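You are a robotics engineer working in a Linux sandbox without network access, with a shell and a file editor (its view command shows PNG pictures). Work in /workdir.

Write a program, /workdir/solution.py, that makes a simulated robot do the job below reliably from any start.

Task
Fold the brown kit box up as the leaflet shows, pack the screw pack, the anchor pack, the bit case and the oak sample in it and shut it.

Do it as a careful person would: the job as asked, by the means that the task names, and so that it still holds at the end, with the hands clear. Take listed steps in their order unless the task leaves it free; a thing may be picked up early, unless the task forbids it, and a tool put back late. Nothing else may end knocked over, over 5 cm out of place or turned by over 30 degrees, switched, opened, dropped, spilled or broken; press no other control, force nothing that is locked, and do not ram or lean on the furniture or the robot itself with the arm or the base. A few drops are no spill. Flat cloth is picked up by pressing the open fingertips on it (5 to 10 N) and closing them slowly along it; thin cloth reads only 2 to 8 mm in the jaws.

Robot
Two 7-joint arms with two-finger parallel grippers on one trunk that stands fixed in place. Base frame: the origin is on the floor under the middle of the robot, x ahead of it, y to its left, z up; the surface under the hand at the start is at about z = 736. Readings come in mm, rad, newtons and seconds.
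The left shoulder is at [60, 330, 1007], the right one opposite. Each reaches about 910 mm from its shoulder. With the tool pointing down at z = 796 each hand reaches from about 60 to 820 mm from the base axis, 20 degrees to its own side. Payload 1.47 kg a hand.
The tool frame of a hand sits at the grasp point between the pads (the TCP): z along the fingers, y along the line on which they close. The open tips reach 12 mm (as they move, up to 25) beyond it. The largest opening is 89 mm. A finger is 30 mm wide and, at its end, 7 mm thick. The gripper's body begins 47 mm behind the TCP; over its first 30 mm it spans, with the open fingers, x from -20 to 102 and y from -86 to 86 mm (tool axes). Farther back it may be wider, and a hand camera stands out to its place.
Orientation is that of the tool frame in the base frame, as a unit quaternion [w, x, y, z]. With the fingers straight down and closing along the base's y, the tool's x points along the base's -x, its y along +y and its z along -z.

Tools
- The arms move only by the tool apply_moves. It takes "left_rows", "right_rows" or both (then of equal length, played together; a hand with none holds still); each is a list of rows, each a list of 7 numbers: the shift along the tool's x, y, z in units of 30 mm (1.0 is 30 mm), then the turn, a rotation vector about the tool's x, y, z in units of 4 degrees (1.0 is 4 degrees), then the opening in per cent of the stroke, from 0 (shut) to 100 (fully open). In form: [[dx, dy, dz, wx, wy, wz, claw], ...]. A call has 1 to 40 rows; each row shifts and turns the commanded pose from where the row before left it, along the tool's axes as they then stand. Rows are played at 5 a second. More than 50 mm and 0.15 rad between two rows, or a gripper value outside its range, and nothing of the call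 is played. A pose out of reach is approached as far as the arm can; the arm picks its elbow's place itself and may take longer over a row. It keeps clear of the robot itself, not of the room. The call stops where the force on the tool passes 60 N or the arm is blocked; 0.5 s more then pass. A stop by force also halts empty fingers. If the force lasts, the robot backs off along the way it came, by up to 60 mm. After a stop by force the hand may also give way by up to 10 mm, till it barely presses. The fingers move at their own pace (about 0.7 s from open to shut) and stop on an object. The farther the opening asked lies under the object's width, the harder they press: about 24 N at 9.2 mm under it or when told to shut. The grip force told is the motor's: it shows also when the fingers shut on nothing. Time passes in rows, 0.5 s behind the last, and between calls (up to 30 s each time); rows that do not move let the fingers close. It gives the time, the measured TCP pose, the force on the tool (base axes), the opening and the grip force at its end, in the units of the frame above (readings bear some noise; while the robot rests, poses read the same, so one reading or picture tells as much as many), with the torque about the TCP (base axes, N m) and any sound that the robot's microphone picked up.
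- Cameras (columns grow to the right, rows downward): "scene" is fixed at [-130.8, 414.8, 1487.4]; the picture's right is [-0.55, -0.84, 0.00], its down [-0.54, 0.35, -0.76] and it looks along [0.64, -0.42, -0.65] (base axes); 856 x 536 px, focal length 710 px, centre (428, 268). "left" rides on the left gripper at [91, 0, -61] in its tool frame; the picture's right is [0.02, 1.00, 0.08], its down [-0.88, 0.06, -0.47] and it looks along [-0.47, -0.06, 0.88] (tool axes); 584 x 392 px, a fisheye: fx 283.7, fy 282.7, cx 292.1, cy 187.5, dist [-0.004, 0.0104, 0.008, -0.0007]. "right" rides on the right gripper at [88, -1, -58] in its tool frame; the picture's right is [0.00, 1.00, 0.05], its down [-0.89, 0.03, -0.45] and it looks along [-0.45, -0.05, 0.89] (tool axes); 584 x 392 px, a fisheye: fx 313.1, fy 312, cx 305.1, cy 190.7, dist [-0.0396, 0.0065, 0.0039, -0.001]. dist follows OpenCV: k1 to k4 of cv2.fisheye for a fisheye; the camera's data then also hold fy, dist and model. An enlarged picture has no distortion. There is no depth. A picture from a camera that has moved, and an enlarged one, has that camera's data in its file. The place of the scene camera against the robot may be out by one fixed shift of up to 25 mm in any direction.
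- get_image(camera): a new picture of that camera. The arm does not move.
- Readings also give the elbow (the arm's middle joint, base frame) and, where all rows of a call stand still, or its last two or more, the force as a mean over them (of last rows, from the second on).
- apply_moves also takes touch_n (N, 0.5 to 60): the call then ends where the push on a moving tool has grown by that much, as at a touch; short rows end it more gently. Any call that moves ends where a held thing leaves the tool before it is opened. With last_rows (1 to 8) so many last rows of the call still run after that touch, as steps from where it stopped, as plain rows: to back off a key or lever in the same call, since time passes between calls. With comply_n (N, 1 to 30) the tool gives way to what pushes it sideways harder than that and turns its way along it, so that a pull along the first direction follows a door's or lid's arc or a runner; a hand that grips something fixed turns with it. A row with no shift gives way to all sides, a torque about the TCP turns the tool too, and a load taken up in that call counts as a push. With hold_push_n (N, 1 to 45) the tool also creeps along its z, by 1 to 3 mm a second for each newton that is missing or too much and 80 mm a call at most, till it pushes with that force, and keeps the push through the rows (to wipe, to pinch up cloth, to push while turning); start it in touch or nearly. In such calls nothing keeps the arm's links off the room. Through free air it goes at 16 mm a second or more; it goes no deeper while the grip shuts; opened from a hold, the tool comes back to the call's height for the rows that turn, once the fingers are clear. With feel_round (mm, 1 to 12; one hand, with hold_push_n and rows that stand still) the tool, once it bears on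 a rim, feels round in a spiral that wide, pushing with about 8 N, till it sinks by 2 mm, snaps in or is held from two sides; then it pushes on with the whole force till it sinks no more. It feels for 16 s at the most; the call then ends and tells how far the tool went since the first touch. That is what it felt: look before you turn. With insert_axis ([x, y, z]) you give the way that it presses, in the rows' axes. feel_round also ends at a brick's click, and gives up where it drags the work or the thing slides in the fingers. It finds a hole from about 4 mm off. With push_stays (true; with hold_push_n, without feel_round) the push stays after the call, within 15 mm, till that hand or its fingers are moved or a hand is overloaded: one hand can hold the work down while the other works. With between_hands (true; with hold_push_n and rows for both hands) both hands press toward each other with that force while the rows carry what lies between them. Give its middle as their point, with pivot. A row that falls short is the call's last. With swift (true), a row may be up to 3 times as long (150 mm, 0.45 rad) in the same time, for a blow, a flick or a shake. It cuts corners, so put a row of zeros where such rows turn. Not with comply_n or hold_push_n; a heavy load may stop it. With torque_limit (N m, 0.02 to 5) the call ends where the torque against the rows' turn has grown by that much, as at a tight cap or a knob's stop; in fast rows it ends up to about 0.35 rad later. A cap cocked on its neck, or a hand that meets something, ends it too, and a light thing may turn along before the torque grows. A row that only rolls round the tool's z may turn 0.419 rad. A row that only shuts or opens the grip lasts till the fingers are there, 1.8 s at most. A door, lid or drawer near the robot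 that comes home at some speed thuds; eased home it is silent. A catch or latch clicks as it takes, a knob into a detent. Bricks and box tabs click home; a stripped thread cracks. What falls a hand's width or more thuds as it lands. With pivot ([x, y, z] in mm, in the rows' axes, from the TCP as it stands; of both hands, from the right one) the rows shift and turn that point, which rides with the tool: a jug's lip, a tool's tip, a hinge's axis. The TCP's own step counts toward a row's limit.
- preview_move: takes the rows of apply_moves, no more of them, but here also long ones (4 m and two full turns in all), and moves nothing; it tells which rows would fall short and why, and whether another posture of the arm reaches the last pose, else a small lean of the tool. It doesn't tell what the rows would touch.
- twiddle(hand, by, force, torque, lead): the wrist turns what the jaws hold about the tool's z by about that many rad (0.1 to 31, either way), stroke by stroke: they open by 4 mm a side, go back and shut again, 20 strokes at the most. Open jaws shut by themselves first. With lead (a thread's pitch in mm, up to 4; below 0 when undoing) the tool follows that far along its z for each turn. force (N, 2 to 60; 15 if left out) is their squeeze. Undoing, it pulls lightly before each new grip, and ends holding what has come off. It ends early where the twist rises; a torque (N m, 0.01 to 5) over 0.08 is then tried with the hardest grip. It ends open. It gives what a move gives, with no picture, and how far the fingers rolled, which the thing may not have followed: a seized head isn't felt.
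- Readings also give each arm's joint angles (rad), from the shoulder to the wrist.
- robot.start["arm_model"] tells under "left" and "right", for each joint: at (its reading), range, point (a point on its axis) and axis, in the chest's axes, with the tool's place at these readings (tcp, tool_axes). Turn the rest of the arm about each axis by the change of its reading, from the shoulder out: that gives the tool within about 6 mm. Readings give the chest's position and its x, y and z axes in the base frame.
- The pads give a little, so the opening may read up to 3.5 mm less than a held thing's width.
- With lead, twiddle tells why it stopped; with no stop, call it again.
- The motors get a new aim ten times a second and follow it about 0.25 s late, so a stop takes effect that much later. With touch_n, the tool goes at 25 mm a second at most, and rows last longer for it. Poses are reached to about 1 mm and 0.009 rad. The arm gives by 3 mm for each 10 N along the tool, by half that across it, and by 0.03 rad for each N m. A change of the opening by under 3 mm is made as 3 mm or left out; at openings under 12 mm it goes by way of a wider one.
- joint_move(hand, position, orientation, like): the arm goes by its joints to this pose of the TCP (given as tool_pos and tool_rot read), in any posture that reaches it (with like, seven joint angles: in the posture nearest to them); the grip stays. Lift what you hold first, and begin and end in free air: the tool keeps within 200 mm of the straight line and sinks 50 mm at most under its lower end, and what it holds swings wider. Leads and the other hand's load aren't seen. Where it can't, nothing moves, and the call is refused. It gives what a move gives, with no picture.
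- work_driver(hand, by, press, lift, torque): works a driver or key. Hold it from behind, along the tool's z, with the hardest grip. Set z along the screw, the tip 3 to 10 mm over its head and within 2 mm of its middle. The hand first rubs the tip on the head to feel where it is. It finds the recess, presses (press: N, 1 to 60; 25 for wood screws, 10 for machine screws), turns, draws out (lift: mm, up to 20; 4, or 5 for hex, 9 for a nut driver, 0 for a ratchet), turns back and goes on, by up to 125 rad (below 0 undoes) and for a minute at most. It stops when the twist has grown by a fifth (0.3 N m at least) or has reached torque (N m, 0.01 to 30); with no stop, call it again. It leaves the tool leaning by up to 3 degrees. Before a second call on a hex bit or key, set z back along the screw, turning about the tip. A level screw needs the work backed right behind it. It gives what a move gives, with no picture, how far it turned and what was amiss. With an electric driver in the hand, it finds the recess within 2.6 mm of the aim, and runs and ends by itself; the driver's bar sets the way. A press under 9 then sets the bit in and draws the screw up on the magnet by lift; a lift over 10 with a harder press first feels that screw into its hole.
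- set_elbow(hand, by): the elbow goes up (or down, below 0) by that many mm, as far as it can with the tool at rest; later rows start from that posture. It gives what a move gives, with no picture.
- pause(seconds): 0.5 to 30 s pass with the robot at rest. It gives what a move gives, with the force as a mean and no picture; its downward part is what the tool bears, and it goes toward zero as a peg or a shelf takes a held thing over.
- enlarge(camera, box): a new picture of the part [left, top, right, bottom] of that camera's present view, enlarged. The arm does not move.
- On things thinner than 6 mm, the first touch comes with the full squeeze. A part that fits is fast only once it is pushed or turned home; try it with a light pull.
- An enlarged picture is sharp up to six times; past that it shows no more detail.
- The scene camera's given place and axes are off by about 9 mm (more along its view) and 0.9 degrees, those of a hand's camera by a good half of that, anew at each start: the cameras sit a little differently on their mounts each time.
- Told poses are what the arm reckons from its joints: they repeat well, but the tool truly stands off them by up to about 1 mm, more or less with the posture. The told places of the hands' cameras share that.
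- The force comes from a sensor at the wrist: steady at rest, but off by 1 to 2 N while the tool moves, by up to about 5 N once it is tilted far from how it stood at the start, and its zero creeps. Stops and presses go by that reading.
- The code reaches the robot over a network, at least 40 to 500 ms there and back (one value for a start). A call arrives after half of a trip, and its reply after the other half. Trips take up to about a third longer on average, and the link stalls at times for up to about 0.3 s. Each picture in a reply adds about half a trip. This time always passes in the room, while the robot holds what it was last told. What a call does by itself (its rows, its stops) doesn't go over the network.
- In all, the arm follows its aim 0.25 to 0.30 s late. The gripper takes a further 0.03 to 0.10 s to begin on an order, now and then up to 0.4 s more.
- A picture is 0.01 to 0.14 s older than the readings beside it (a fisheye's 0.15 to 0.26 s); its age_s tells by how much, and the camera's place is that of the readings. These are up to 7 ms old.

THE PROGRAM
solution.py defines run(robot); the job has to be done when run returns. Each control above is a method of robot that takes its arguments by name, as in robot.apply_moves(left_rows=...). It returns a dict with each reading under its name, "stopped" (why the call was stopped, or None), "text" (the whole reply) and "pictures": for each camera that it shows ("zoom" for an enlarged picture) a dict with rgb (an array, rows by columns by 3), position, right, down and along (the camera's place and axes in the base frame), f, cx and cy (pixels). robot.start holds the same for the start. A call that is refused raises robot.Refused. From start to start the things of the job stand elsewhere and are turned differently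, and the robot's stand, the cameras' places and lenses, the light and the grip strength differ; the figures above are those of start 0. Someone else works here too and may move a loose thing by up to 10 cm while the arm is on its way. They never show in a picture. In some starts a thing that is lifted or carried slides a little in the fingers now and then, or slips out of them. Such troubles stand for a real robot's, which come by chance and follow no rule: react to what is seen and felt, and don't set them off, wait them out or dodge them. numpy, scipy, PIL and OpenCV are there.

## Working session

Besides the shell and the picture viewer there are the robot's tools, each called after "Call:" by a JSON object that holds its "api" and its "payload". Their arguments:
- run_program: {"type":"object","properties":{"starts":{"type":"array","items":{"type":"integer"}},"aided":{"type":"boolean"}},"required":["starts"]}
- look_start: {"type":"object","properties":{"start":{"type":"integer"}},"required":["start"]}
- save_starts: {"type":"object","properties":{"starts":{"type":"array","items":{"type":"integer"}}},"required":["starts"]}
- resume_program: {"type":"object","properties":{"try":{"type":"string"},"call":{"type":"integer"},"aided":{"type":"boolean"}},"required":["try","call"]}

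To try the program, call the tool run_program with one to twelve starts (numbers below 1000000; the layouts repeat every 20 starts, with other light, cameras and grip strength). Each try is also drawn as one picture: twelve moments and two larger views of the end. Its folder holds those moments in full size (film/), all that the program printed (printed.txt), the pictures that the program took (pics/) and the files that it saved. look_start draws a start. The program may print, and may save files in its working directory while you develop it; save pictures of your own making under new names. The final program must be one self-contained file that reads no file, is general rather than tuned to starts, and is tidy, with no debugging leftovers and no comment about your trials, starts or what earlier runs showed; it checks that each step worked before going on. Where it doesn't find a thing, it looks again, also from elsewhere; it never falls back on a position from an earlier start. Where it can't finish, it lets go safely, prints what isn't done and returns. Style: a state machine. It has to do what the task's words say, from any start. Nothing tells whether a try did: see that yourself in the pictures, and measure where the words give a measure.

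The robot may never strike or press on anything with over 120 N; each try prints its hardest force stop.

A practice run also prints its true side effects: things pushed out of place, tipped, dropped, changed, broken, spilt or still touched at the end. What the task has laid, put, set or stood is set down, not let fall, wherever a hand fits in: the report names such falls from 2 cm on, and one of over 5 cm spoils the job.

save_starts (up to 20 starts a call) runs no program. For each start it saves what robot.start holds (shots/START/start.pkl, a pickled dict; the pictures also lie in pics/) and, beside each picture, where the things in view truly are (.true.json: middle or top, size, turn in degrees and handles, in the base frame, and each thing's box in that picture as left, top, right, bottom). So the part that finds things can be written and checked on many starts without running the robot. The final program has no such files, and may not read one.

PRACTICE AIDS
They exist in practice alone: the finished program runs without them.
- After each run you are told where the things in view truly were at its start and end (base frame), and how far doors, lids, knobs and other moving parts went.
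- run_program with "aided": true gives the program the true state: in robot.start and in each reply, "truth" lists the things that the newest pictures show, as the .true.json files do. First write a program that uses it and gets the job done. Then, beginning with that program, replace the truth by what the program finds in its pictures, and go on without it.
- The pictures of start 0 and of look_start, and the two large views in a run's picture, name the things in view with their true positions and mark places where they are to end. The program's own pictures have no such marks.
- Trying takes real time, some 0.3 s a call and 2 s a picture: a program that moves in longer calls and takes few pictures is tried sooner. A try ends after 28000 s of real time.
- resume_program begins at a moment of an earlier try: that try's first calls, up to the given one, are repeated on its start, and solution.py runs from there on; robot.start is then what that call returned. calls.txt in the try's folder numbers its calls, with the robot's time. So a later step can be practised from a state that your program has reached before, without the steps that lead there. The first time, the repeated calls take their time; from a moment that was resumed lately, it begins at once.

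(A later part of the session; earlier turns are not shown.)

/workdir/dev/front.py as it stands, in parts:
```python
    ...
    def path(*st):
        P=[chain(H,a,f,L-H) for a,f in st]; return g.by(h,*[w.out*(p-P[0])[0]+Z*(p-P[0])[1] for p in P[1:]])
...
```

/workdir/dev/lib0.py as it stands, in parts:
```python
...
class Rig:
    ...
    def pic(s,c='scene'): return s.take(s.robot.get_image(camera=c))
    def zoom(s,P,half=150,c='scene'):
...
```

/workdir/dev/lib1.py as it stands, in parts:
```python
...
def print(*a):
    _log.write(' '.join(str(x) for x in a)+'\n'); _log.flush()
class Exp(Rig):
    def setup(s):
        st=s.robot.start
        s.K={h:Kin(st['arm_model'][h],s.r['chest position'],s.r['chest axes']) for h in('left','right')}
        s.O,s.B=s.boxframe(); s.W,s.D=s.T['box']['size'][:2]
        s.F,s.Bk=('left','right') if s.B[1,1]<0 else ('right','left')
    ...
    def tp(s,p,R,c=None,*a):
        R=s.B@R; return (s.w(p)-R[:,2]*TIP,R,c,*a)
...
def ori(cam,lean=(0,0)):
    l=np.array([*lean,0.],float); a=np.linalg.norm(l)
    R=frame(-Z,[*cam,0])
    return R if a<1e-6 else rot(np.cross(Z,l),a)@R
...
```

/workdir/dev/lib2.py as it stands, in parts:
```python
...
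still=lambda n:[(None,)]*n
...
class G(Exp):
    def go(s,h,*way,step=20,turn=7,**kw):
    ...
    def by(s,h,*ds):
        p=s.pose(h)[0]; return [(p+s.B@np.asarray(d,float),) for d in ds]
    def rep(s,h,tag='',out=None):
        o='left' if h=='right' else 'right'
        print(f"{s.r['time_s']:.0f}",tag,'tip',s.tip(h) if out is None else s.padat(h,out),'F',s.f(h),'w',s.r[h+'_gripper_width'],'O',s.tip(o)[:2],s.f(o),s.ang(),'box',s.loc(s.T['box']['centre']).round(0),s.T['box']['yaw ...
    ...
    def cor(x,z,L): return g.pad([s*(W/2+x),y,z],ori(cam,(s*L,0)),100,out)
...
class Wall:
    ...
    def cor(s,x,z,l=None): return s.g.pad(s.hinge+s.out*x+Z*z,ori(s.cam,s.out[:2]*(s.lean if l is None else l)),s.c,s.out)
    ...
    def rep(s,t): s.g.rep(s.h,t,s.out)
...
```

```bash
cd /workdir && cat dev/lib2.py dev/front.py dev/e7.py
```

```text
sd=lambda a:np.sin(np.radians(a)); cd=lambda a:np.cos(np.radians(a))
still=lambda n:[(None,)]*n
def reach(w): return 25.3-0.00266*(w-19)**2
class G(Exp):
    def go(s,h,*way,step=20,turn=7,**kw):
        s.sync(h); rows,end,c=s.rows(h,way,step,turn)
        for i in range(0,len(rows),40):
            r=s.take(s.robot.apply_moves(**{h+'_rows':rows[i:i+40]},**kw))
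            rem=[l for l in r['text'].split('\n') if not l.startswith(('time_s','left_','right_','chest','left joints allow','right joints allow')) and 'as was asked' not in l]
            if rem: print('  REM',rem)
            if r['stopped']: break
        s.claw[h]=c; s.sync(h)
        if r['stopped'] and 'left the tool' in r['stopped']: return s.go(h,(end[0],end[1],c),step=step,turn=turn,**kw)
        return r
    def frame(s): s.O,s.B=s.boxframe()
    def axis(s,h,v): return (s.pose(h)[1].T@s.B@unit(v)).tolist()
    def pad(s,p,R,c,out):
        w=c*0.888; R=s.B@R; y=R[:,1]*np.sign(R[:,1]@s.B@np.asarray(out,float)); return (s.w(p)-y*w/2-R[:,2]*reach(w),R,c)
    def padat(s,h,out):
        p,R=s.pose(h); w=s.r[h+'_gripper_width']; y=R[:,1]*np.sign(R[:,1]@s.B@np.asarray(out,float)); return s.loc(p+y*w/2+R[:,2]*reach(w))
    def by(s,h,*ds):
        p=s.pose(h)[0]; return [(p+s.B@np.asarray(d,float),) for d in ds]
    def rep(s,h,tag='',out=None):
        o='left' if h=='right' else 'right'
        print(f"{s.r['time_s']:.0f}",tag,'tip',s.tip(h) if out is None else s.padat(h,out),'F',s.f(h),'w',s.r[h+'_gripper_width'],'O',s.tip(o)[:2],s.f(o),s.ang(),'box',s.loc(s.T['box']['centre']).round(0),s.T['box']['yaw'],s.T['box']['tilt'])
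def hold(g,h,p,R,c,n=20):
    up=TIP-reach(c*.888); 
    g.go(h,g.tp([*p,70],R,c),g.tp([*p,14-up],R,c),step=40); g.go(h,g.tp([*p,-25],R),step=4,touch_n=3)
    g.go(h,*still(6),hold_push_n=n,push_stays=True,insert_axis=g.axis(h,-Z)); g.rep(h,'hold')
def side(g,h,s,y,H,cam=(0,1),wait=5):
    W=g.W; out=[s,0,0]
    def cor(x,z,L): return g.pad([s*(W/2+x),y,z],ori(cam,(s*L,0)),100,out)
    def at(a,r): return cor(r*cd(a)+1.5*sd(a),1.5+r*sd(a)-1.5*cd(a),8)
    def arc(aa): return g.by(h,*[[s*(H*cd(a)-H*cd(aa[0])),0,H*(sd(a)-sd(aa[0]))] for a in aa[1:]])
    g.go(h,cor(H+6,70,5),cor(H+6,8,5),step=40); x0=H+1
    for k in range(4):
        g.go(h,cor(x0+4,-2.5,5),step=4); g.rep(h,'table',out)
        ax=g.axis(h,[-s,0,0])
        g.go(h,*still(8),hold_push_n=12,insert_axis=ax); g.rep(h,'load',out); x0=s*g.padat(h,out)[0]-W/2
        g.go(h,*arc((0,4,9,15,21,28,35,41)),step=10,hold_push_n=11,insert_axis=ax); g.rep(h,'arc',out)
        ok=s*g.f(h)[0]>3
        g.go(h,*g.by(h,[s*22,0,0]),cor(x0+5,5,5)); g.rep(h,'back',out)
        if ok: break
    g.go(h,cor(x0+4,3,5)); g.go(h,*still(7),hold_push_n=6,insert_axis=ax); g.rep(h,'load2',out)
    g.O=g.O+g.B[:,0]*(g.padat(h,out)[0]-s*(W/2+H-3))
    g.go(h,*arc((14,20,27,34,41,49,57,65)),step=10,hold_push_n=6,insert_axis=ax); g.rep(h,'arc2',out)
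    g.go(h,at(80,H-10),at(95,H-12),step=10); g.rep(h,'up',out)
    g.go(h,*[at(a,H-12) for a in (110,122,132)],step=12); g.rep(h,'over',out)
    g.go(h,at(134,H-12)); g.take(g.robot.pause(seconds=wait)); g.rep(h,'over',out)
    g.go(h,at(110,H-10),at(80,H-10),cor(35,H-5,8),cor(35,75,8)); g.rep(h,'free',out)
def ear(g,h,s,e,H,amax=135,cam=(0,1),lean=10,wait=15):
    W,D=g.W,g.D
    def at(a,r=36,z=15):
        c=np.array([s*(W/2+1),e*(D/2-3)]); u=np.array([-s*sd(a),e*cd(a)]); n=np.array([s*cd(a),e*sd(a)])
        p=c+r*u+n*(1.5+5*abs(n[0])+14*abs(n[1]))
        return g.tp([*p,z+7*max(0,sd(a))],ori(cam,(10*n[0],e*lean)),0)
    g.go(h,at(-40,40,75),at(-40,40),step=40); 
    g.go(h,*[at(a) for a in (-20,0,20,40)],step=15); g.rep(h,f'ear40')
    g.go(h,*[at(a) for a in (60,75,90,105,120,135,150) if a<amax],at(amax),*still(wait),step=15); g.rep(h,f'ear')
    g.go(h,at(110),at(85),at(60),at(60,36,80)); g.rep(h,'free')
class Wall:
    def __init__(s,g,h,hinge,out,L,cam,c,lean):
        s.g,s.h,s.hinge,s.out,s.L,s.cam,s.c,s.lean=g,h,np.array([*hinge,0.]),np.array([*out,0.]),L,cam,c,lean
    def cor(s,x,z,l=None): return s.g.pad(s.hinge+s.out*x+Z*z,ori(s.cam,s.out[:2]*(s.lean if l is None else l)),s.c,s.out)
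    def at(s,a,r,l=None): return s.cor(r*cd(a)+1.5*sd(a),1.5+r*sd(a)-1.5*cd(a),l)
    def arc(s,aa): return s.g.by(s.h,*[s.L*(s.out*(cd(a)-cd(aa[0]))+Z*(sd(a)-sd(aa[0]))) for a in aa[1:]])
    def x(s): return (s.g.padat(s.h,s.out)-s.hinge)@s.out
    def rep(s,t): s.g.rep(s.h,t,s.out)
    def pry(s,aa,n=11):
        g,h=s.g,s.h; x0=s.L+1
        g.go(h,s.cor(x0+5,80),s.cor(x0+5,8),step=40)
        for k in range(4):
            g.go(h,s.cor(x0+5,-5),step=2,touch_n=3); s.rep('table')
            ax=g.axis(h,-s.out)
            g.go(h,*g.by(h,-s.out*3-Z*.5,-s.out*6-Z),*still(6),hold_push_n=n+1,insert_axis=ax); s.rep('load'); x0=s.x()
            g.go(h,*s.arc(aa),step=20); s.rep('arc')
            ok=g.f(h)@s.out>2
            g.go(h,*still(5),s.cor(x0+18,s.L*sd(aa[-1])),s.cor(x0+18,8),step=25); g.go(h,s.cor(x0+5,3)); s.rep('back')
            if ok: return x0
def chain(H,a,f,r):
    # outward distance and height of the point r from the top crease; front wall at a, inner wall folded by f
    return np.array([H*cd(a)+r*cd(a+f),H*sd(a)+r*sd(a+f)])
def precrease(g,h,H,fmax=160):
    D=g.D; L=2*H+2
    w=Wall(g,h,(0,-D/2),(0,-1),L,(-1,0),100,6)
    def path(*st):
        P=[chain(H,a,f,L-H) for a,f in st]; return g.by(h,*[w.out*(p-P[0])[0]+Z*(p-P[0])[1] for p in P[1:]])
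    g.go(h,w.cor(L+6,80),w.cor(L+6,8),step=40)
    g.go(h,w.cor(L+6,-5),step=2,touch_n=3); w.rep('table'); ax=g.axis(h,-w.out)
    g.go(h,*g.by(h,-w.out*3-Z*.5,-w.out*6-Z),*still(6),hold_push_n=11,insert_axis=ax); w.rep('load'); x0=w.x()
    g.go(h,*path((0,0),(.5,1),(2,3),(4,6),(7,10),(11,15),(15,20),(19,25),(22,30),(24,35)),*still(5),step=20); w.rep('arc')
    g.go(h,w.cor(x0+16,60),w.cor(x0+16,8),step=25); g.go(h,w.cor(x0+5,2)); w.rep('back')
    g.go(h,*still(7),hold_push_n=6,insert_axis=ax); w.rep('load2')
    g.go(h,*path((4,4),(7,10),(11,17),(14,25),(16,35),(17,45),(17,57),(17,70)),step=20); w.rep('arc2')
    def at(a,f,r): p=chain(H,a,f,r); return w.cor(p[0]+1.5*sd(a+f),p[1]+1.5-1.5*cd(a+f))
    g.go(h,at(3,88,38),step=8); w.rep('slid')
    g.go(h,at(8,105,38),at(18,115,38),at(27,120,38),*still(8),step=10); w.rep('creased')
    g.go(h,at(18,100,38),at(10,70,38),w.cor(H+45,40),w.cor(H+45,20,20),w.cor(H+10,3,40),step=15); w.rep('rest')
def roll(g,h,H,B):
    w=Wall(g,h,(0,-g.D/2),(0,-1),H+3,(-1,0),100,40)
    g.go(h,w.cor(H-3,3),w.cor(H-9,6),w.at(20,H-10),step=5); w.rep('under')
    g.go(h,*[w.at(a,37,l) for a,l in ((35,40),(50,45),(65,52),(78,56),(87,56))],step=10); w.rep('up')
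    g.zoom(g.w([0,-60,0]),150); g.pic(h)
    for k,(l,c,z,y) in enumerate(((56,48,38,4),(42,46,38,4),(28,44,38,4),(14,41,38,3),(3,38,36,2),(0,33,28,1),(0,27,20,0),(0,20,15,0),(0,13,12,0),(0,8,12,0))):
        w.c=c; g.go(h,w.cor(y,z,l),step=6,turn=4); w.rep(f'{l,c,z}')
        if k in (3,6,9): g.pic(B); g.zoom(g.w([0,-60,0]),150)
        if np.linalg.norm(g.f(h))>25: g.pic(B); g.zoom(g.w([0,-60,0]),150); return
    g.go(h,(None,None,40)); g.go(h,*g.by(h,[0,0,80])); w.rep('end'); g.pic(B); g.zoom(g.w([0,-60,0]),150)
def fork(w,H,a,f,r1=12,r2=35):
    def un(t): return np.array([-cd(t),sd(t)]),np.array([-sd(t),-cd(t)])
    u1,n1=un(a); u2,_=un(a+min(f,90)); u3,n3=un(a+f)
    P1=[0,1.5]+(H-r1)*u1+1.5*n1; P2=[0,1.5]+H*u1+6*u2+(r2-6)*u3+1.5*n3; d=P2-P1
    w.c=np.linalg.norm(d)/.888
    return w.cor(-P1[0],P1[1],np.degrees(np.arctan2(d[1],d[0])))
def run(robot):
    g=G(robot); g.pic(); g.setup(); F,B=g.F,g.Bk; W,D=g.W,g.D
    H=49.5; h=F
    w=Wall(g,h,(0,-g.D/2),(0,-1),H+3,(-1,0),100,40)
    for a,f,r1 in ((90,110,13),(90,125,19),(90,140,25),(90,150,30),(90,160,32),(90,170,33),(90,180,33)):
        g.go(h,fork(w,H,a,f,r1,38),step=6,turn=4); w.rep(f'{a,f} {g.r[h+"_gripper_force"]}')
        if f in(150,170,180): g.pic(B)
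        if np.linalg.norm(g.f(h))>30: g.pic(B); return
    g.go(h,(None,None,5)); w.rep('pinch'); g.pic(B)
    g.go(h,fork(w,H,88,150,33)); g.go(h,*g.by(h,[0,-5,0],[0,-5,80])); w.rep('end'); g.pic(B); g.pic(F); g.zoom(g.w([0,-60,0]),150)
```

```bash
cd /workdir && ls runs | tail -5; cat runs/034*/calls.txt | tail -20; cat runs/034*/log.txt | cut -c1-300; ls runs/034*/pics; ls shots/148; python3 -c "
import json
t=json.load(open('shots/148/pics/000_scene.true.json')) if __import__('os').path.exists('shots/148/pics/000_scene.true.json') else None
print(t)
"; ls shots/148/pics
```

```text
030_start148
031_start148
032_start148
033_start148
034_start148
85 170.0 s apply_moves
86 171.8 s apply_moves
87 172.6 s apply_moves
88 173.7 s apply_moves
89 174.8 s apply_moves
90 174.9 s get_image
91 176.4 s apply_moves
92 177.8 s apply_moves
93 178.0 s get_image
94 179.5 s apply_moves
95 179.6 s get_image
96 180.6 s apply_moves
97 180.7 s get_image
98 182.6 s apply_moves
99 183.8 s apply_moves
100 185.1 s apply_moves
101 185.2 s get_image
102 185.4 s get_image
103 185.6 s get_image
104 185.9 s enlarge
170 (90, 110) 1.1 tip [  0.1 -77.8  39.2] F [ 2.8 -1.8  3.3] w 38.0 O [-2.9 49.8] [ 2.7  3.7 28.2] fw=90 iw=8 lbe=89 lfe=90 ls=90 rbe=90 rfe=90 rs=90 wt=96 box [0. 0. 1.] -179.0 0
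  REM ['stopped in row 2 (left hand): the held thing left the tool; the commanded pose is now the measured one']
173 (90, 125) 2.7 tip [ -0.8 -77.8  35.8] F [ 3.7 -3.6 10.3] w 35.1 O [-2.9 49.7] [ 2.8  4.5 30.2] fw=90 iw=15 lbe=89 lfe=90 ls=90 rbe=90 rfe=90 rs=90 wt=98 box [0. 0. 1.] -179.0 0
174 (90, 140) 2.9 tip [ -1.7 -78.3  27.3] F [ 2.3 -2.8 11.3] w 30.4 O [-3.  49.7] [ 2.5  4.1 30. ] fw=90 iw=35 lbe=89 lfe=90 ls=90 rbe=90 rfe=90 rs=90 wt=99 box [0. 0. 1.] -179.0 0
175 (90, 150) 3.7 tip [ -1.9 -77.7  21.9] F [-0.  -1.4 11.1] w 25.5 O [-3.1 49.6] [ 2.7  4.2 30.3] fw=90 iw=47 lbe=89 lfe=90 ls=90 rbe=90 rfe=90 rs=90 wt=98 box [0. 0. 1.] -179.0 0
176 (90, 160) 3.9 tip [  1.2 -79.   15.4] F [-1.3  0.1  5.5] w 21.5 O [-3.  49.3] [ 2.3  3.4 29.8] fw=89 iw=61 lbe=89 lfe=90 ls=90 rbe=90 rfe=90 rs=90 wt=97 box [-0. -1.  1.] -179.0 0
178 (90, 170) 17.3 tip [  1.3 -79.   15.4] F [-2.3  3.3  0.4] w 21.2 O [-2.9 49.1] [ 2.5  3.3 30. ] fw=89 iw=63 lbe=89 lfe=90 ls=90 rbe=90 rfe=90 rs=90 wt=97 box [-0. -1.  1.] -179.0 0
180 (90, 180) 27.2 tip [  1.4 -82.4  15.5] F [-1.5  7.1 -1.7] w 21.2 O [-2.7 45.9] [ 1.7 -1.  29.1] fw=89 iw=64 lbe=89 lfe=90 ls=90 rbe=90 rfe=90 rs=90 wt=96 box [-0. -4.  2.] -179.0 0
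181 pinch tip [  1.5 -82.4  15.7] F [-1.1  6.8 -1.7] w 20.9 O [-2.6 45.8] [ 1.4 -1.2 28.9] fw=89 iw=65 lbe=89 lfe=90 ls=90 rbe=90 rfe=90 rs=90 wt=95 box [ 1. -4.  1.] -179.0 0
  REM ['stopped in row 3 (left hand): the held thing left the tool; the commanded pose is now the measured one']
185 end tip [  1.1 -87.2  97.2] F [-0.3 -0.2 -0.2] w 24.4 O [-2.4 46.1] [ 2.2 -1.4 28.9] fw=50 iw=36 lbe=89 lfe=77 ls=77 rbe=90 rfe=77 rs=77 wt=57 box [ 1. -4.  1.] -179.0 0
115_scene.json
115_scene.png
121_right.json
121_right.png
125_right.json
125_right.png
127_right.json
127_right.png
129_right.json
129_right.png
133_right.json
133_right.png
134_left.json
134_left.png
135_scene.json
135_scene.png
136_zoom.json
136_zoom.png
pics
start.pkl
{'time_s': 0.0, 'things': [{'name': 'brown kit box', 'centre': [464.0, 28.0, 741.0], 'size': [214.0, 153.0, 3.0], 'yaw': 180.0, 'tilt': 0, 'foot_top_z': [740.0, 743.0], 'box': [284, 279, 426, 444]}, {'name': 'screw pack', 'centre': [437.0, 307.0, 749.0], 'size': [75.0, 48.0, 17.0], 'yaw': 26.0, 'tilt': 0, 'foot_top_z': [740.0, 757.0], 'box': [138, 308, 182, 369]}, {'name': 'brown kit box inside', 'top': [464.0, 26.0, 743.0], 'size': [188.0, 116.0], 'yaw': 180.0}, {'name': 'anchor pack', 'centre': [544.0, -363.0, 750.0], 'size': [62.0, 41.0, 19.0], 'yaw': -73.0, 'tilt': 0, 'foot_top_z': [740.0, 759.0], 'box': [617, 333, 671, 370]}, {'name': 'bit case', 'centre': [624.0, -342.0, 749.0], 'size': [112.0, 28.0, 17.0], 'yaw': 81.0, 'tilt': 0, 'foot_top_z': [740.0, 757.0], 'box': [592, 275, 674, 319]}, {'name': 'oak sample', 'centre': [663.0, 338.0, 749.0], 'size': [70.0, 44.0, 18.0], 'yaw': -96.0, 'tilt': 0, 'foot_top_z': [740.0, 758.0], 'box': [172, 180, 219, 219]}, {'name': 'brown kit box left lid wing', 'centre': [585.0, -173.0, 741.0], 'handles': [[599.0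, -184.0, 741.0]], 'moves': 'turns', 'axis': [0.0, -1.0, 0.0], 'pivot': [566.0, -170.0, 741.0], 'now': 0.0, 'shut_open': [90.0, 0.0], 'box': [463, 286, 553, 322]}, {'name': 'leaflet', 'centre': [829.0, -150.0, 873.0], 'size': [420.0, 193.0, 265.0], 'yaw': -97.0, 'tilt': 0, 'foot_top_z': [740.0, 1005.0], 'box': [375, 0, 714, 247]}, {'name': 'brown kit box left back ear', 'centre': [595.0, -73.0, 741.0], 'handles': [[585.0, -94.0, 741.0]], 'moves': 'turns', 'axis': [-1.0, 0.0, 0.0], 'pivot': [596.0, -46.0, 741.0], 'now': 0.0, 'shut_open': [90.0, 0.0], 'box': [425, 268, 466, 302]}, {'name': 'brown kit box lid flap', 'centre': [463.0, -261.0, 741.0], 'handles': [[463.0, -274.0, 741.0]], 'moves': 'turns', 'axis': [-1.0, 0.0, 0.0], 'pivot': [463.0, -241.0, 741.0], 'now': 0.0, 'shut_open': [90.0, 0.0], 'box': [541, 326, 585, 464]}, {'name': 'brown kit box lid', 'centre': [463.0, -170.0, 741.0], 'moves': 'turns', 'axis': [-1.0, 0.0, 0.0], 'pivot': [463.0, -98.0, 741.0], 'now': 0.0, 'shut_open': [90.0, 0.0], 'box': [433, 306, 558, 469]}, {'name': 'brown kit box inner wall', 'centre': [464.0, 184.0, 741.0], 'handles': [[464.0, 200.0, 741.0]], 'moves': 'turns', 'axis': [1.0, 0.0, 0.0], 'pivot': [464.0, 160.0, 741.0], 'now': -0.0, 'shut_open': [90.0, 0.0], 'box': [213, 271, 287, 412]}, {'name': 'brown kit box wall top', 'centre': [464.0, 157.0, 741.0], 'moves': 'turns', 'axis': [1.0, 0.0, 0.0], 'pivot': [464.0, 153.0, 741.0], 'now': -0.0, 'shut_open': [90.0, 0.0], 'box': [246, 275, 291, 413]}, {'name': 'brown kit box front wall', 'centre': [464.0, 129.0, 741.0], 'moves': 'turns', 'axis': [1.0, 0.0, 0.0], 'pivot': [464.0, 104.0, 741.0], 'now': -0.0, 'shut_open': [90.0, 0.0], 'box': [249, 273, 324, 422]}, {'name': 'brown kit box right front ear', 'centre': [332.0, 132.0, 741.0], 'handles':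 [[336.0, 155.0, 741.0]], 'moves': 'turns', 'axis': [1.0, 0.0, 0.0], 'pivot': [331.0, 101.0, 741.0], 'now': -0.0, 'shut_open': [90.0, 0.0], 'box': [234, 416, 286, 457]}, {'name': 'brown kit box back wall', 'centre': [463.0, -74.0, 741.0], 'moves': 'turns', 'axis': [-1.0, 0.0, 0.0], 'pivot': [464.0, -49.0, 741.0], 'now': -0.0, 'shut_open': [90.0, 0.0], 'box': [396, 297, 460, 451]}]}
000_left.json
000_left.png
000_left.true.json
000_right.json
000_right.png
000_right.true.json
000_scene.json
000_scene.png
000_scene.true.json
```

View /workdir/dev/v.png

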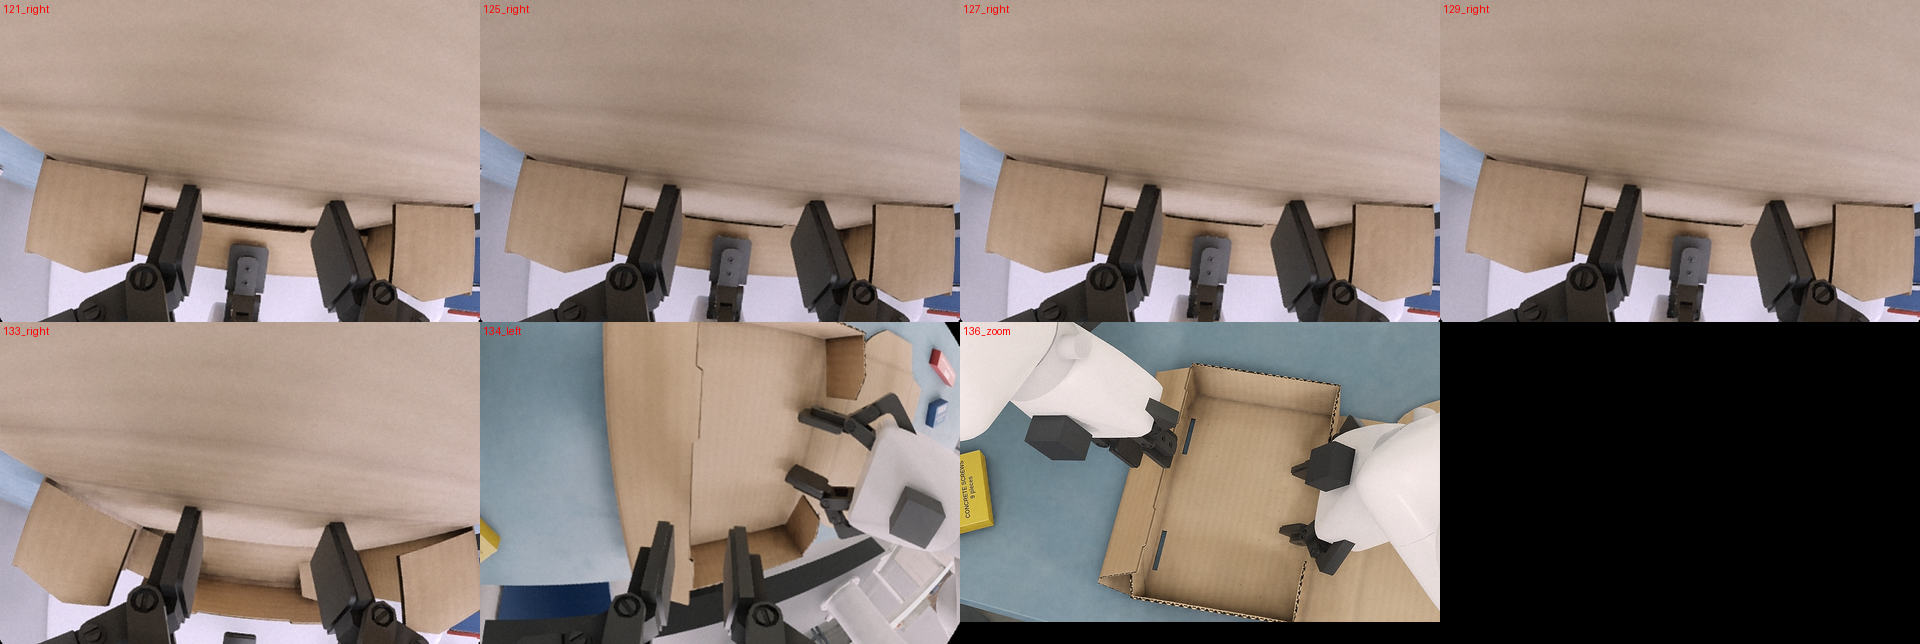

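```bash
cd /workdir && cat > dev/e7.py <<'E'
def run(robot):
    g=G(robot); g.pic(); g.setup(); F,B=g.F,g.Bk; W,D=g.W,g.D
    H=49.5; h=F
    w=Wall(g,h,(0,-g.D/2),(0,-1),H+3,(-1,0),100,40)
    w.rep('start')
    for l,c in ((5,21),(9,18),(12,15),(14,12),(14,8),(10,5),(4,5),(0,5)):
        w.c=max(c,11); p=w.cor(1.5,15.5,l); g.go(h,(p[0],p[1],c),step=6,turn=4); w.rep(f'{l,c} {g.r[h+"_gripper_force"]}')
    g.pic(B)
    g.go(h,(None,None,40)); g.go(h,*g.by(h,[0,0,80])); w.rep('end'); g.pic(B); g.pic(F); g.zoom(g.w([0,-60,0]),150)
E
dev/x dev/front.py dev/e7.py
```

```text
(no output)
```

Call:
{"api": "resume_program", "payload": {"try": "034_start148", "call": 91, "aided": true}}

```text
start 148: the program ran to its end; ended at 191 s after 16 calls; force stops 0; side effects: kit box is still touched; picture: runs/035_start148/film.png
truly, at the start (base frame, mm): brown kit box middle [464.0, 28.0, 741.0], turned 180.0 degrees; screw pack middle [437.0, 307.0, 749.0], turned 26.0 degrees; brown kit box inside top [464.0, 26.0, 743.0], turned 180.0 degrees; anchor pack middle [544.0, -363.0, 750.0], turned -73.0 degrees; bit case middle [624.0, -342.0, 749.0], turned 81.0 degrees; oak sample middle [663.0, 338.0, 749.0], turned -96.0 degrees; brown kit box left lid wing middle [585.0, -173.0, 741.0], turned to 0.0 degrees (shut 90.0, open 0.0); leaflet middle [829.0, -150.0, 873.0], turned -97.0 degrees; brown kit box left back ear middle [595.0, -73.0, 741.0], turned to 0.0 degrees (shut 90.0, open 0.0); brown kit box lid flap middle [463.0, -261.0, 741.0], turned to 0.0 degrees (shut 90.0, open 0.0); brown kit box lid middle [463.0, -170.0, 741.0], turned to 0.0 degrees (shut 90.0, open 0.0); brown kit box inner wall middle [464.0, 184.0, 741.0],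 turned to -0.0 degrees (shut 90.0, open 0.0); brown kit box wall top middle [464.0, 157.0, 741.0], turned to -0.0 degrees (shut 90.0, open 0.0); brown kit box front wall middle [464.0, 129.0, 741.0], turned to -0.0 degrees (shut 90.0, open 0.0); brown kit box right front ear middle [332.0, 132.0, 741.0], turned to -0.0 degrees (shut 90.0, open 0.0); brown kit box back wall middle [463.0, -74.0, 741.0], turned to -0.0 degrees (shut 90.0, open 0.0)
truly, at the end (base frame, mm): brown kit box middle [482.0, 36.0, 741.0], turned -179.0 degrees; screw pack middle [437.0, 307.0, 749.0], turned 26.0 degrees; brown kit box inside top [482.0, 34.0, 743.0], turned -179.0 degrees; bit case middle [624.0, -342.0, 749.0], turned 81.0 degrees; oak sample middle [663.0, 338.0, 749.0], turned -96.0 degrees; brown kit box back wall middle [483.0, -65.0, 742.0], turned to 0.0 degrees (shut 90.0, open 0.0); brown kit box inner wall middle [480.0, 120.0, 795.0], turned to 51.8 degrees (shut 90.0, open 0.0); brown kit box wall top middle [480.0, 143.0, 782.0], turned to 54.3 degrees (shut 90.0, open 0.0); brown kit box left back ear middle [567.0, -36.0, 770.0], turned to 89.3 degrees (shut 90.0, open 0.0); brown kit box right back ear middle [399.0, -39.0, 770.0], turned to 89.9 degrees (shut 90.0, open 0.0); brown kit box front wall middle [480.0, 128.0, 760.0], turned to 50.0 degrees (shut 90.0, open 0.0); brown kit box left front ear middle [562.0, 116.0, 771.0], turned to 79.3 degrees (shut 90.0, open 0.0); brown kit box right front ear middle [399.0, 113.0, 771.0], turned to 79.3 degrees (shut 90.0, open 0.0); brown kit box left side middle [593.0, 38.0, 766.0], turned to 80.2 degrees (shut 90.0, open 0.0); brown kit box right side middle [370.0, 34.0, 766.0], turned to 80.2 degrees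 (shut 90.0, open 0.0); brown kit box lid middle [485.0, -161.0, 742.0], turned to -0.0 degrees (shut 90.0, open 0.0)
truly, parts that move: brown kit box left lid wing turns from 90 (shut) to 0 (open) degrees: 0 at the start, 0 to 0 on the way, 0 at the end; brown kit box left back ear turns from 90 (shut) to 0 (open) degrees: 0 at the start, 0 to 89.3 on the way, 89.3 at the end; brown kit box lid flap turns from 90 (shut) to 0 (open) degrees: 0 at the start, 0 to 0 on the way, 0 at the end; brown kit box lid turns from 90 (shut) to 0 (open) degrees: 0 at the start, 0 to 0 on the way, -0 at the end; brown kit box inner wall turns from 90 (shut) to 0 (open) degrees: -0 at the start, -0 to 102.1 on the way, 51.8 at the end; brown kit box wall top turns from 90 (shut) to 0 (open) degrees: -0 at the start, -0 to 98.7 on the way, 54.3 at the end; brown kit box front wall turns from 90 (shut) to 0 (open) degrees: -0 at the start, -0 to 90.5 on the way, 50 at the end; brown kit box right front ear turns from 90 (shut) to 0 (open) degrees: -0 at the start, -0 to 90.3 on the way, 79.3 at the end
```

```bash
cd /workdir && dev/show 4 480
```

```text
/workdir/runs/035_start148
176 start tip [ 1.2 -78.2 15.5] F [-1.3 0.1 5.5] w 21.5 fw=89 iw=61 lbe=89 lfe=90 ls=90 rbe=90 rfe=90 rs=90 wt=97 box [0. 0. 1.] -179.0 0
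178 (5, 21) 8.0 tip [ 0.9 -78.1 15.9] F [1.1 0.7 7.6] w 21.5 fw=89 iw=62 lbe=89 lfe=90 ls=90 rbe=90 rfe=90 rs=90 wt=97 box [0. 0. 1.] -179.0 0
180 (9, 18) 15.3 tip [ 0.9 -78.3 15. ] F [0.8 5. 6. ] w 21.2 fw=89 iw=64 lbe=89 lfe=90 ls=90 rbe=90 rfe=90 rs=90 wt=96 box [0. 0. 1.] -179.0 0
181 (12, 15) 15.9 tip [ 0.4 -79.2 14.9] F [2.6 6.3 7. ] w 18.8 fw=89 iw=78 lbe=89 lfe=90 ls=90 rbe=90 rfe=90 rs=90 wt=86 box [-0. -1. 1.] -179.0 0
182 (14, 12) 17.5 tip [ 0.3 -80.1 15. ] F [1.9 8.3 6.8] w 17.1 fw=89 iw=86 lbe=89 lfe=90 ls=90 rbe=90 rfe=90 rs=90 wt=81 box [-1. -2. 1.] -179.0 0
183 (14, 8) 17.8 tip [ 0.2 -80.5 15. ] F [1.9 9.5 6.8] w 17.1 fw=89 iw=86 lbe=89 lfe=90 ls=90 rbe=90 rfe=90 rs=90 wt=80 box [-1. -2. 1.] -179.0 0
184 (10, 5) 16.4 tip [ 0.2 -80.5 15.5] F [3.2 8.9 8.7] w 16.8 fw=89 iw=87 lbe=89 lfe=90 ls=90 rbe=90 rfe=90 rs=90 wt=80 box [-1. -3. 1.] -179.0 0
185 (4, 5) 27.5 tip [ -0.1 -81. 17.4] F [ 6.4 7.3 14.5] w 16.8 fw=89 iw=87 lbe=89 lfe=90 ls=90 rbe=90 rfe=90 rs=90 wt=80 box [-1. -3. 1.] -179.0 0
186 (0, 5) 27.8 tip [ -0.1 -81.5 18.2] F [ 8.8 5.5 19.9] w 16.8 fw=89 iw=88 lbe=89 lfe=90 ls=90 rbe=90 rfe=90 rs=90 wt=80 box [-1. -3. 1.] -179.0 0
190 end tip [ -0.1 -96.9 87.6] F [-0.2 -0.1 -0.1] w 35.1 fw=50 iw=52 lbe=89 lfe=79 ls=80 rbe=90 rs=80 wt=54 box [-1. -3. 1.] -179.0 0
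107 191.1 s enlarge
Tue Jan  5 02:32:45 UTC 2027
```

```bash
cd /workdir && cat > dev/e7.py <<'E'
def run(robot):
    g=G(robot); g.pic(); g.setup(); F,B=g.F,g.Bk; W,D=g.W,g.D
    H=49.5; h=F
    w=Wall(g,h,(0,-g.D/2),(0,-1),H+3,(-1,0),100,40)
    w.rep('start'); z=14
    for l,c in ((-6,32),(-14,38),(-14,33),(-10,24),(-6,18),(-2,12),(1,8),(3,3),(0,3)):
        w.c=max(c,11); p=w.cor(1.5+max(0,-l)*(H+2-z)/57,z,l); g.go(h,(p[0],p[1],c),step=6,turn=4); w.rep(f'{l,c} {g.r[h+"_gripper_force"]}')
    g.pic(B)
    g.go(h,(None,None,40)); g.go(h,*g.by(h,[0,0,80])); w.rep('end'); g.pic(B); g.pic(F); g.zoom(g.w([0,-60,0]),150)
E
dev/x dev/front.py dev/e7.py
```

```text
(no output)
```

Call:
{"api": "resume_program", "payload": {"try": "034_start148", "call": 91, "aided": true}}

```text
start 148: the program ran to its end; ended at 195 s after 18 calls; force stops 0; side effects: kit box is still touched; picture: runs/036_start148/film.png
truly, at the start (base frame, mm): brown kit box middle [464.0, 28.0, 741.0], turned 180.0 degrees; screw pack middle [437.0, 307.0, 749.0], turned 26.0 degrees; brown kit box inside top [464.0, 26.0, 743.0], turned 180.0 degrees; anchor pack middle [544.0, -363.0, 750.0], turned -73.0 degrees; bit case middle [624.0, -342.0, 749.0], turned 81.0 degrees; oak sample middle [663.0, 338.0, 749.0], turned -96.0 degrees; brown kit box left lid wing middle [585.0, -173.0, 741.0], turned to 0.0 degrees (shut 90.0, open 0.0); leaflet middle [829.0, -150.0, 873.0], turned -97.0 degrees; brown kit box left back ear middle [595.0, -73.0, 741.0], turned to 0.0 degrees (shut 90.0, open 0.0); brown kit box lid flap middle [463.0, -261.0, 741.0], turned to 0.0 degrees (shut 90.0, open 0.0); brown kit box lid middle [463.0, -170.0, 741.0], turned to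 0.0 degrees (shut 90.0, open 0.0); brown kit box inner wall middle [464.0, 184.0, 741.0], turned to -0.0 degrees (shut 90.0, open 0.0); brown kit box wall top middle [464.0, 157.0, 741.0], turned to -0.0 degrees (shut 90.0, open 0.0); brown kit box front wall middle [464.0, 129.0, 741.0], turned to -0.0 degrees (shut 90.0, open 0.0); brown kit box right front ear middle [332.0, 132.0, 741.0], turned to -0.0 degrees (shut 90.0, open 0.0); brown kit box back wall middle [463.0, -74.0, 741.0], turned to -0.0 degrees (shut 90.0, open 0.0)
truly, at the end (base frame, mm): brown kit box middle [482.0, 34.0, 741.0], turned -179.0 degrees; screw pack middle [437.0, 307.0, 749.0], turned 26.0 degrees; brown kit box inside top [482.0, 32.0, 743.0], turned -179.0 degrees; bit case middle [624.0, -342.0, 749.0], turned 81.0 degrees; oak sample middle [663.0, 338.0, 749.0], turned -96.0 degrees; brown kit box back wall middle [483.0, -67.0, 741.0], turned to 0.0 degrees (shut 90.0, open 0.0); brown kit box wall top middle [480.0, 108.0, 791.0], turned to 77.6 degrees (shut 90.0, open 0.0); brown kit box left back ear middle [563.0, -38.0, 767.0], turned to 89.3 degrees (shut 90.0, open 0.0); brown kit box right back ear middle [402.0, -41.0, 767.0], turned to 89.9 degrees (shut 90.0, open 0.0); brown kit box inner wall middle [480.0, 104.0, 768.0], turned to 101.4 degrees (shut 90.0, open 0.0); brown kit box front wall middle [480.0, 111.0, 766.0], turned to 89.6 degrees (shut 90.0, open 0.0); brown kit box right front ear middle [403.0, 106.0, 767.0], turned to 89.6 degrees (shut 90.0, open 0.0); brown kit box left front ear middle [558.0, 109.0, 767.0], turned to 89.6 degrees (shut 90.0, open 0.0); brown kit box left side middle [589.0, 36.0, 766.0], turned to 88.6 degrees (shut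 90.0, open 0.0); brown kit box right side middle [374.0, 32.0, 766.0], turned to 88.6 degrees (shut 90.0, open 0.0); brown kit box lid middle [485.0, -163.0, 742.0], turned to -0.0 degrees (shut 90.0, open 0.0)
truly, parts that move: brown kit box left lid wing turns from 90 (shut) to 0 (open) degrees: 0 at the start, 0 to 0 on the way, 0 at the end; brown kit box left back ear turns from 90 (shut) to 0 (open) degrees: 0 at the start, 0 to 89.3 on the way, 89.3 at the end; brown kit box lid flap turns from 90 (shut) to 0 (open) degrees: 0 at the start, 0 to 0 on the way, 0 at the end; brown kit box lid turns from 90 (shut) to 0 (open) degrees: 0 at the start, -0.2 to 0 on the way, -0 at the end; brown kit box inner wall turns from 90 (shut) to 0 (open) degrees: -0 at the start, -0 to 109.6 on the way, 101.4 at the end; brown kit box wall top turns from 90 (shut) to 0 (open) degrees: -0 at the start, -0 to 97.4 on the way, 77.6 at the end; brown kit box front wall turns from 90 (shut) to 0 (open) degrees: -0 at the start, -0 to 90.5 on the way, 89.6 at the end; brown kit box right front ear turns from 90 (shut) to 0 (open) degrees: -0 at the start, -0 to 89.6 on the way, 89.6 at the end
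```

```bash
cd /workdir && dev/show 4 480
```

```text
/workdir/runs/036_start148
176 start tip [ 1.2 -78.2 15.5] F [-1.3 0.1 5.5] w 21.5 fw=89 iw=61 lbe=89 lfe=90 ls=90 rbe=90 rs=90 wt=97 box [0. 0. 1.] -179.0 0
179 (-6, 32) 2.5 tip [ 1.8 -82.1 13.2] F [ 2. -0.1 5.5] w 29.6 fw=89 iw=60 lbe=89 lfe=90 ls=90 rbe=90 rs=90 wt=97 box [0. 0. 1.] -179.0 0
180 (-14, 38) 4.4 tip [ 1.1 -87.1 14.8] F [ 3.4 -0.2 7.5] w 35.7 fw=89 iw=62 lbe=89 lfe=90 ls=90 rbe=90 rs=90 wt=97 box [0. 0. 1.] -179.0 0
181 (-14, 33) 12.2 tip [ 0.6 -86.6 14.1] F [2.6 3.5 4.1] w 33.6 fw=90 iw=74 lbe=89 lfe=90 ls=89 rbe=90 rs=89 wt=87 box [0. 0. 1.] -179.0 0
183 (-10, 24) 9.1 tip [ 0.3 -86.8 12. ] F [ 1. 5. -1.6] w 24.4 fw=89 iw=98 lbe=89 lfe=90 ls=88 rbe=90 rs=88 wt=74 box [-1. -1. 1.] -179.0 0
 REM ['stopped in row 2 (left hand): the held thing left the tool; the commanded pose is now the measured one']
185 (-6, 18) 0.8 tip [ 0.5 -83.8 13.2] F [ 0.2 -1.7 0.2] w 16.5 fw=90 iw=106 lbe=89 lfe=90 ls=88 rbe=90 rs=88 wt=70 box [-0. -2. 1.] -179.0 0
187 (-2, 12) 3.7 tip [ 0.3 -79.6 14.3] F [ 1.4 -2.5 -0.1] w 11.6 bw=1 fw=90 iw=108 lbe=89 lfe=91 ls=88 rbe=90 rs=88 wt=69 box [-0. -2. 2.] -179.0 0
188 (1, 8) 9.1 tip [ 0.4 -79.4 13.1] F [ 1. -5.7 -0.1] w 10.4 fw=90 iw=109 lbe=89 lfe=90 ls=88 rbe=90 rs=88 wt=69 box [-1. -1. 1.] -179.0 0
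190 (3, 3) 18.4 tip [ 0.2 -79.4 13. ] F [ 1.6 -5.5 -0.1] w 10.4 fw=90 iw=110 lbe=89 lfe=90 ls=88 rbe=90 rs=88 wt=69 box [-1. -1. 1.] -179.0 0
191 (0, 3) 16.3 tip [ 0.3 -79.1 13.5] F [ 1. -7.4 -0.2] w 9.6 fw=90 iw=108 lbe=89 lfe=90 ls=88 rbe=90 rs=88 wt=72 box [-1. -1. 2.] -179.0 0
194 end tip [ -0.8 -88.2 97.1] F [-0.3 -0.3 0.1] w 35.7 fw=90 iw=102 lbe=89 lfe=90 ls=89 rbe=90 rs=89 wt=77 box [-1. -1. 1.] -179.0 0
109 195.0 s enlarge
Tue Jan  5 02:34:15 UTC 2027
```

View /workdir/dev/v.png

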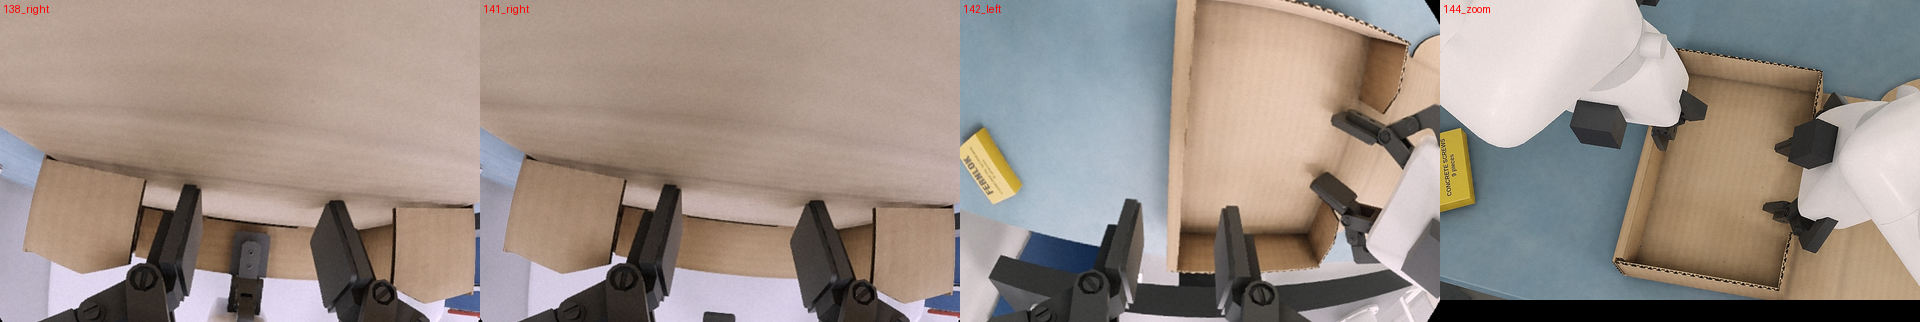

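```bash
cd /workdir && tail -8 runs/036*/calls.txt
```

```text
102 190.8 s apply_moves
103 190.9 s get_image
104 192.7 s apply_moves
105 194.2 s apply_moves
106 194.3 s get_image
107 194.5 s get_image
108 194.8 s get_image
109 195.0 s enlarge
```

```bash
cd /workdir && cat > dev/e7.py <<'E'
def run(robot):
    g=G(robot); g.pic(); g.setup(); F,B=g.F,g.Bk; W,D=g.W,g.D
    H=49.5; h=F
    R=ori((-1,0))
    g.go(h,g.tp([0,-D/2+7,90],R,0),g.tp([0,-D/2+7,60],R,0)); g.go(h,g.tp([0,-D/2+7,40],R,0),step=3,touch_n=3); g.rep(h,'touch')
    for n in (6,12,20,30):
        r=g.go(h,*still(5),hold_push_n=n); g.rep(h,f'push{n}')
    print(r['text'])
    g.go(h,*g.by(h,[0,0,80])); g.rep(h,'end'); g.pic(B); g.pic(F); g.zoom(g.w([0,-60,0]),150)
E
dev/x dev/front.py dev/e7.py
```

```text
(no output)
```

Call:
{"api": "resume_program", "payload": {"try": "036_start148", "call": 109, "aided": true}}

```text
start 148: the program ran to its end; ended at 208 s after 12 calls; force stops 0; side effects: kit box is still touched; picture: runs/037_start148/film.png
truly, at the start (base frame, mm): brown kit box middle [464.0, 28.0, 741.0], turned 180.0 degrees; screw pack middle [437.0, 307.0, 749.0], turned 26.0 degrees; brown kit box inside top [464.0, 26.0, 743.0], turned 180.0 degrees; anchor pack middle [544.0, -363.0, 750.0], turned -73.0 degrees; bit case middle [624.0, -342.0, 749.0], turned 81.0 degrees; oak sample middle [663.0, 338.0, 749.0], turned -96.0 degrees; brown kit box left lid wing middle [585.0, -173.0, 741.0], turned to 0.0 degrees (shut 90.0, open 0.0); leaflet middle [829.0, -150.0, 873.0], turned -97.0 degrees; brown kit box left back ear middle [595.0, -73.0, 741.0], turned to 0.0 degrees (shut 90.0, open 0.0); brown kit box lid flap middle [463.0, -261.0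, 741.0], turned to 0.0 degrees (shut 90.0, open 0.0); brown kit box lid middle [463.0, -170.0, 741.0], turned to 0.0 degrees (shut 90.0, open 0.0); brown kit box inner wall middle [464.0, 184.0, 741.0], turned to -0.0 degrees (shut 90.0, open 0.0); brown kit box wall top middle [464.0, 157.0, 741.0], turned to -0.0 degrees (shut 90.0, open 0.0); brown kit box front wall middle [464.0, 129.0, 741.0], turned to -0.0 degrees (shut 90.0, open 0.0); brown kit box right front ear middle [332.0, 132.0, 741.0], turned to -0.0 degrees (shut 90.0, open 0.0); brown kit box back wall middle [463.0, -74.0, 741.0], turned to -0.0 degrees (shut 90.0, open 0.0)
truly, at the end (base frame, mm): brown kit box middle [482.0, 34.0, 741.0], turned -179.0 degrees; screw pack middle [437.0, 307.0, 749.0], turned 26.0 degrees; brown kit box inside top [482.0, 32.0, 743.0], turned -179.0 degrees; bit case middle [624.0, -342.0, 749.0], turned 81.0 degrees; oak sample middle [663.0, 338.0, 749.0], turned -96.0 degrees; brown kit box back wall middle [484.0, -67.0, 741.0], turned to 0.0 degrees (shut 90.0, open 0.0); brown kit box left back ear middle [563.0, -38.0, 766.0], turned to 89.3 degrees (shut 90.0, open 0.0); brown kit box right back ear middle [403.0, -40.0, 766.0], turned to 89.9 degrees (shut 90.0, open 0.0); brown kit box wall top middle [481.0, 108.0, 790.0], turned to 93.8 degrees (shut 90.0, open 0.0); brown kit box inner wall middle [481.0, 104.0, 766.0], turned to 85.3 degrees (shut 90.0, open 0.0); brown kit box front wall middle [481.0, 111.0, 766.0], turned to 89.4 degrees (shut 90.0, open 0.0); brown kit box left side middle [589.0, 36.0, 766.0], turned to 89.7 degrees (shut 90.0, open 0.0); brown kit box right side middle [375.0, 32.0, 766.0], turned to 89.7 degrees (shut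 90.0, open 0.0); brown kit box lid middle [485.0, -163.0, 741.0], turned to -0.0 degrees (shut 90.0, open 0.0); brown kit box left front ear middle [558.0, 109.0, 766.0], turned to 89.6 degrees (shut 90.0, open 0.0); brown kit box left lid wing middle [607.0, -164.0, 742.0], turned to 0.0 degrees (shut 90.0, open 0.0)
truly, parts that move: brown kit box left lid wing turns from 90 (shut) to 0 (open) degrees: 0 at the start, 0 to 0 on the way, 0 at the end; brown kit box left back ear turns from 90 (shut) to 0 (open) degrees: 0 at the start, 0 to 89.3 on the way, 89.3 at the end; brown kit box lid flap turns from 90 (shut) to 0 (open) degrees: 0 at the start, 0 to 0 on the way, 0 at the end; brown kit box lid turns from 90 (shut) to 0 (open) degrees: 0 at the start, -0.2 to 0 on the way, -0 at the end; brown kit box inner wall turns from 90 (shut) to 0 (open) degrees: -0 at the start, -0 to 109.6 on the way, 85.3 at the end; brown kit box wall top turns from 90 (shut) to 0 (open) degrees: -0 at the start, -0 to 97.4 on the way, 93.8 at the end; brown kit box front wall turns from 90 (shut) to 0 (open) degrees: -0 at the start, -0 to 90.6 on the way, 89.4 at the end; brown kit box right front ear turns from 90 (shut) to 0 (open) degrees: -0 at the start, -0 to 90.5 on the way, 89.6 at the end
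```

```bash
cd /workdir && dev/show 4 480
```

```text
/workdir/runs/037_start148
 REM ['heard: click, click']
199 touch tip [ 0.5 -69.4 52.9] F [-0.5 -0.3 0.3] w 0.0 fw=90 iw=98 lbe=89 lfe=90 ls=89 rbe=90 rfe=90 rs=89 wt=81 box [0. 0. 1.] -179.0 0
201 push6 tip [ 0.4 -69. 52.5] F [ 1.9 -1.5 6.9] w 0.0 fw=90 iw=98 lbe=89 lfe=90 ls=89 rbe=90 rfe=90 rs=89 wt=81 box [0. 0. 1.] -179.0 0
202 push12 tip [ 0.4 -68.2 52.3] F [ 3.6 -1.5 11.1] w 0.0 fw=90 iw=98 lbe=89 lfe=90 ls=89 rbe=90 rfe=90 rs=89 wt=81 box [0. 0. 1.] -179.0 0
204 push20 tip [ 0.2 -67.9 51.2] F [ 7. -2.8 19. ] w 0.0 fw=90 iw=92 lbe=89 lfe=90 ls=89 rbe=90 rfe=90 rs=89 wt=88 box [0. 0. 1.] -179.0 0
206 push30 tip [ -0. -67.7 50.5] F [11.4 -4.9 30. ] w 0.0 fw=91 iw=85 lbe=89 lfe=90 ls=90 rbe=90 rfe=90 rs=90 wt=94 box [0. 0. 1.] -179.0 0
time_s: 205.8
left_tool_pos: [480.8, 101.6, 814.8]
left_tool_rot: [-0.002, 1.0, 0.005, 0.001]
left_force: [-11.5, 4.7, 30.0]
left_mean force: [-10.84, 4.34, 28.18]
left_torque: [0.19, 0.41, 0.02]
left_gripper_width: 0.0
left_gripper_force: 22.5
left_joint angles: [0.459, 0.262, 0.038, 2.192, -0.021, 0.689, 0.524]
left_elbow: [172.0, 272.2, 1276.1]
right_tool_pos: [485.0, -30.0, 768.3]
right_tool_rot: [-0.222, 0.68, -0.666, -0.21]
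right_force: [-1.6, -1.6, 30.3]
right_mean force: [-1.77, -1.69, 30.47]
right_still pressing with: 30
right_torque: [-0.09, -0.06, -0.28]
right_gripper_width: 56.8
right_gripper_force: 9.6
right_joint angles: [0.258, 0.443, 0.248, 2.192, 1.159, 0.48, 0.972]
right_elbow: [223.0, -274.1, 1249.8]
left joints allow a turn about the tool's z of: [4.189, -3.316]
chest position: [-1.2, 0.1, 1007.0]
chest axes: [[1.0, 0.0, 0.0012], [0.0, 1.0, 0.0], [-0.0012, 0.0, 1.0]]
207 end tip [ 0.5 -70. 114.6] F [-0.3 -0.2 -0.1] w 0.0 fw=89 iw=85 lbe=89 lfe=90 ls=90 rbe=90 rfe=90 rs=90 wt=94 box [0. 0. 1.] -179.0 0
121 208.1 s enlarge
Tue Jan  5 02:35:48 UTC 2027
```

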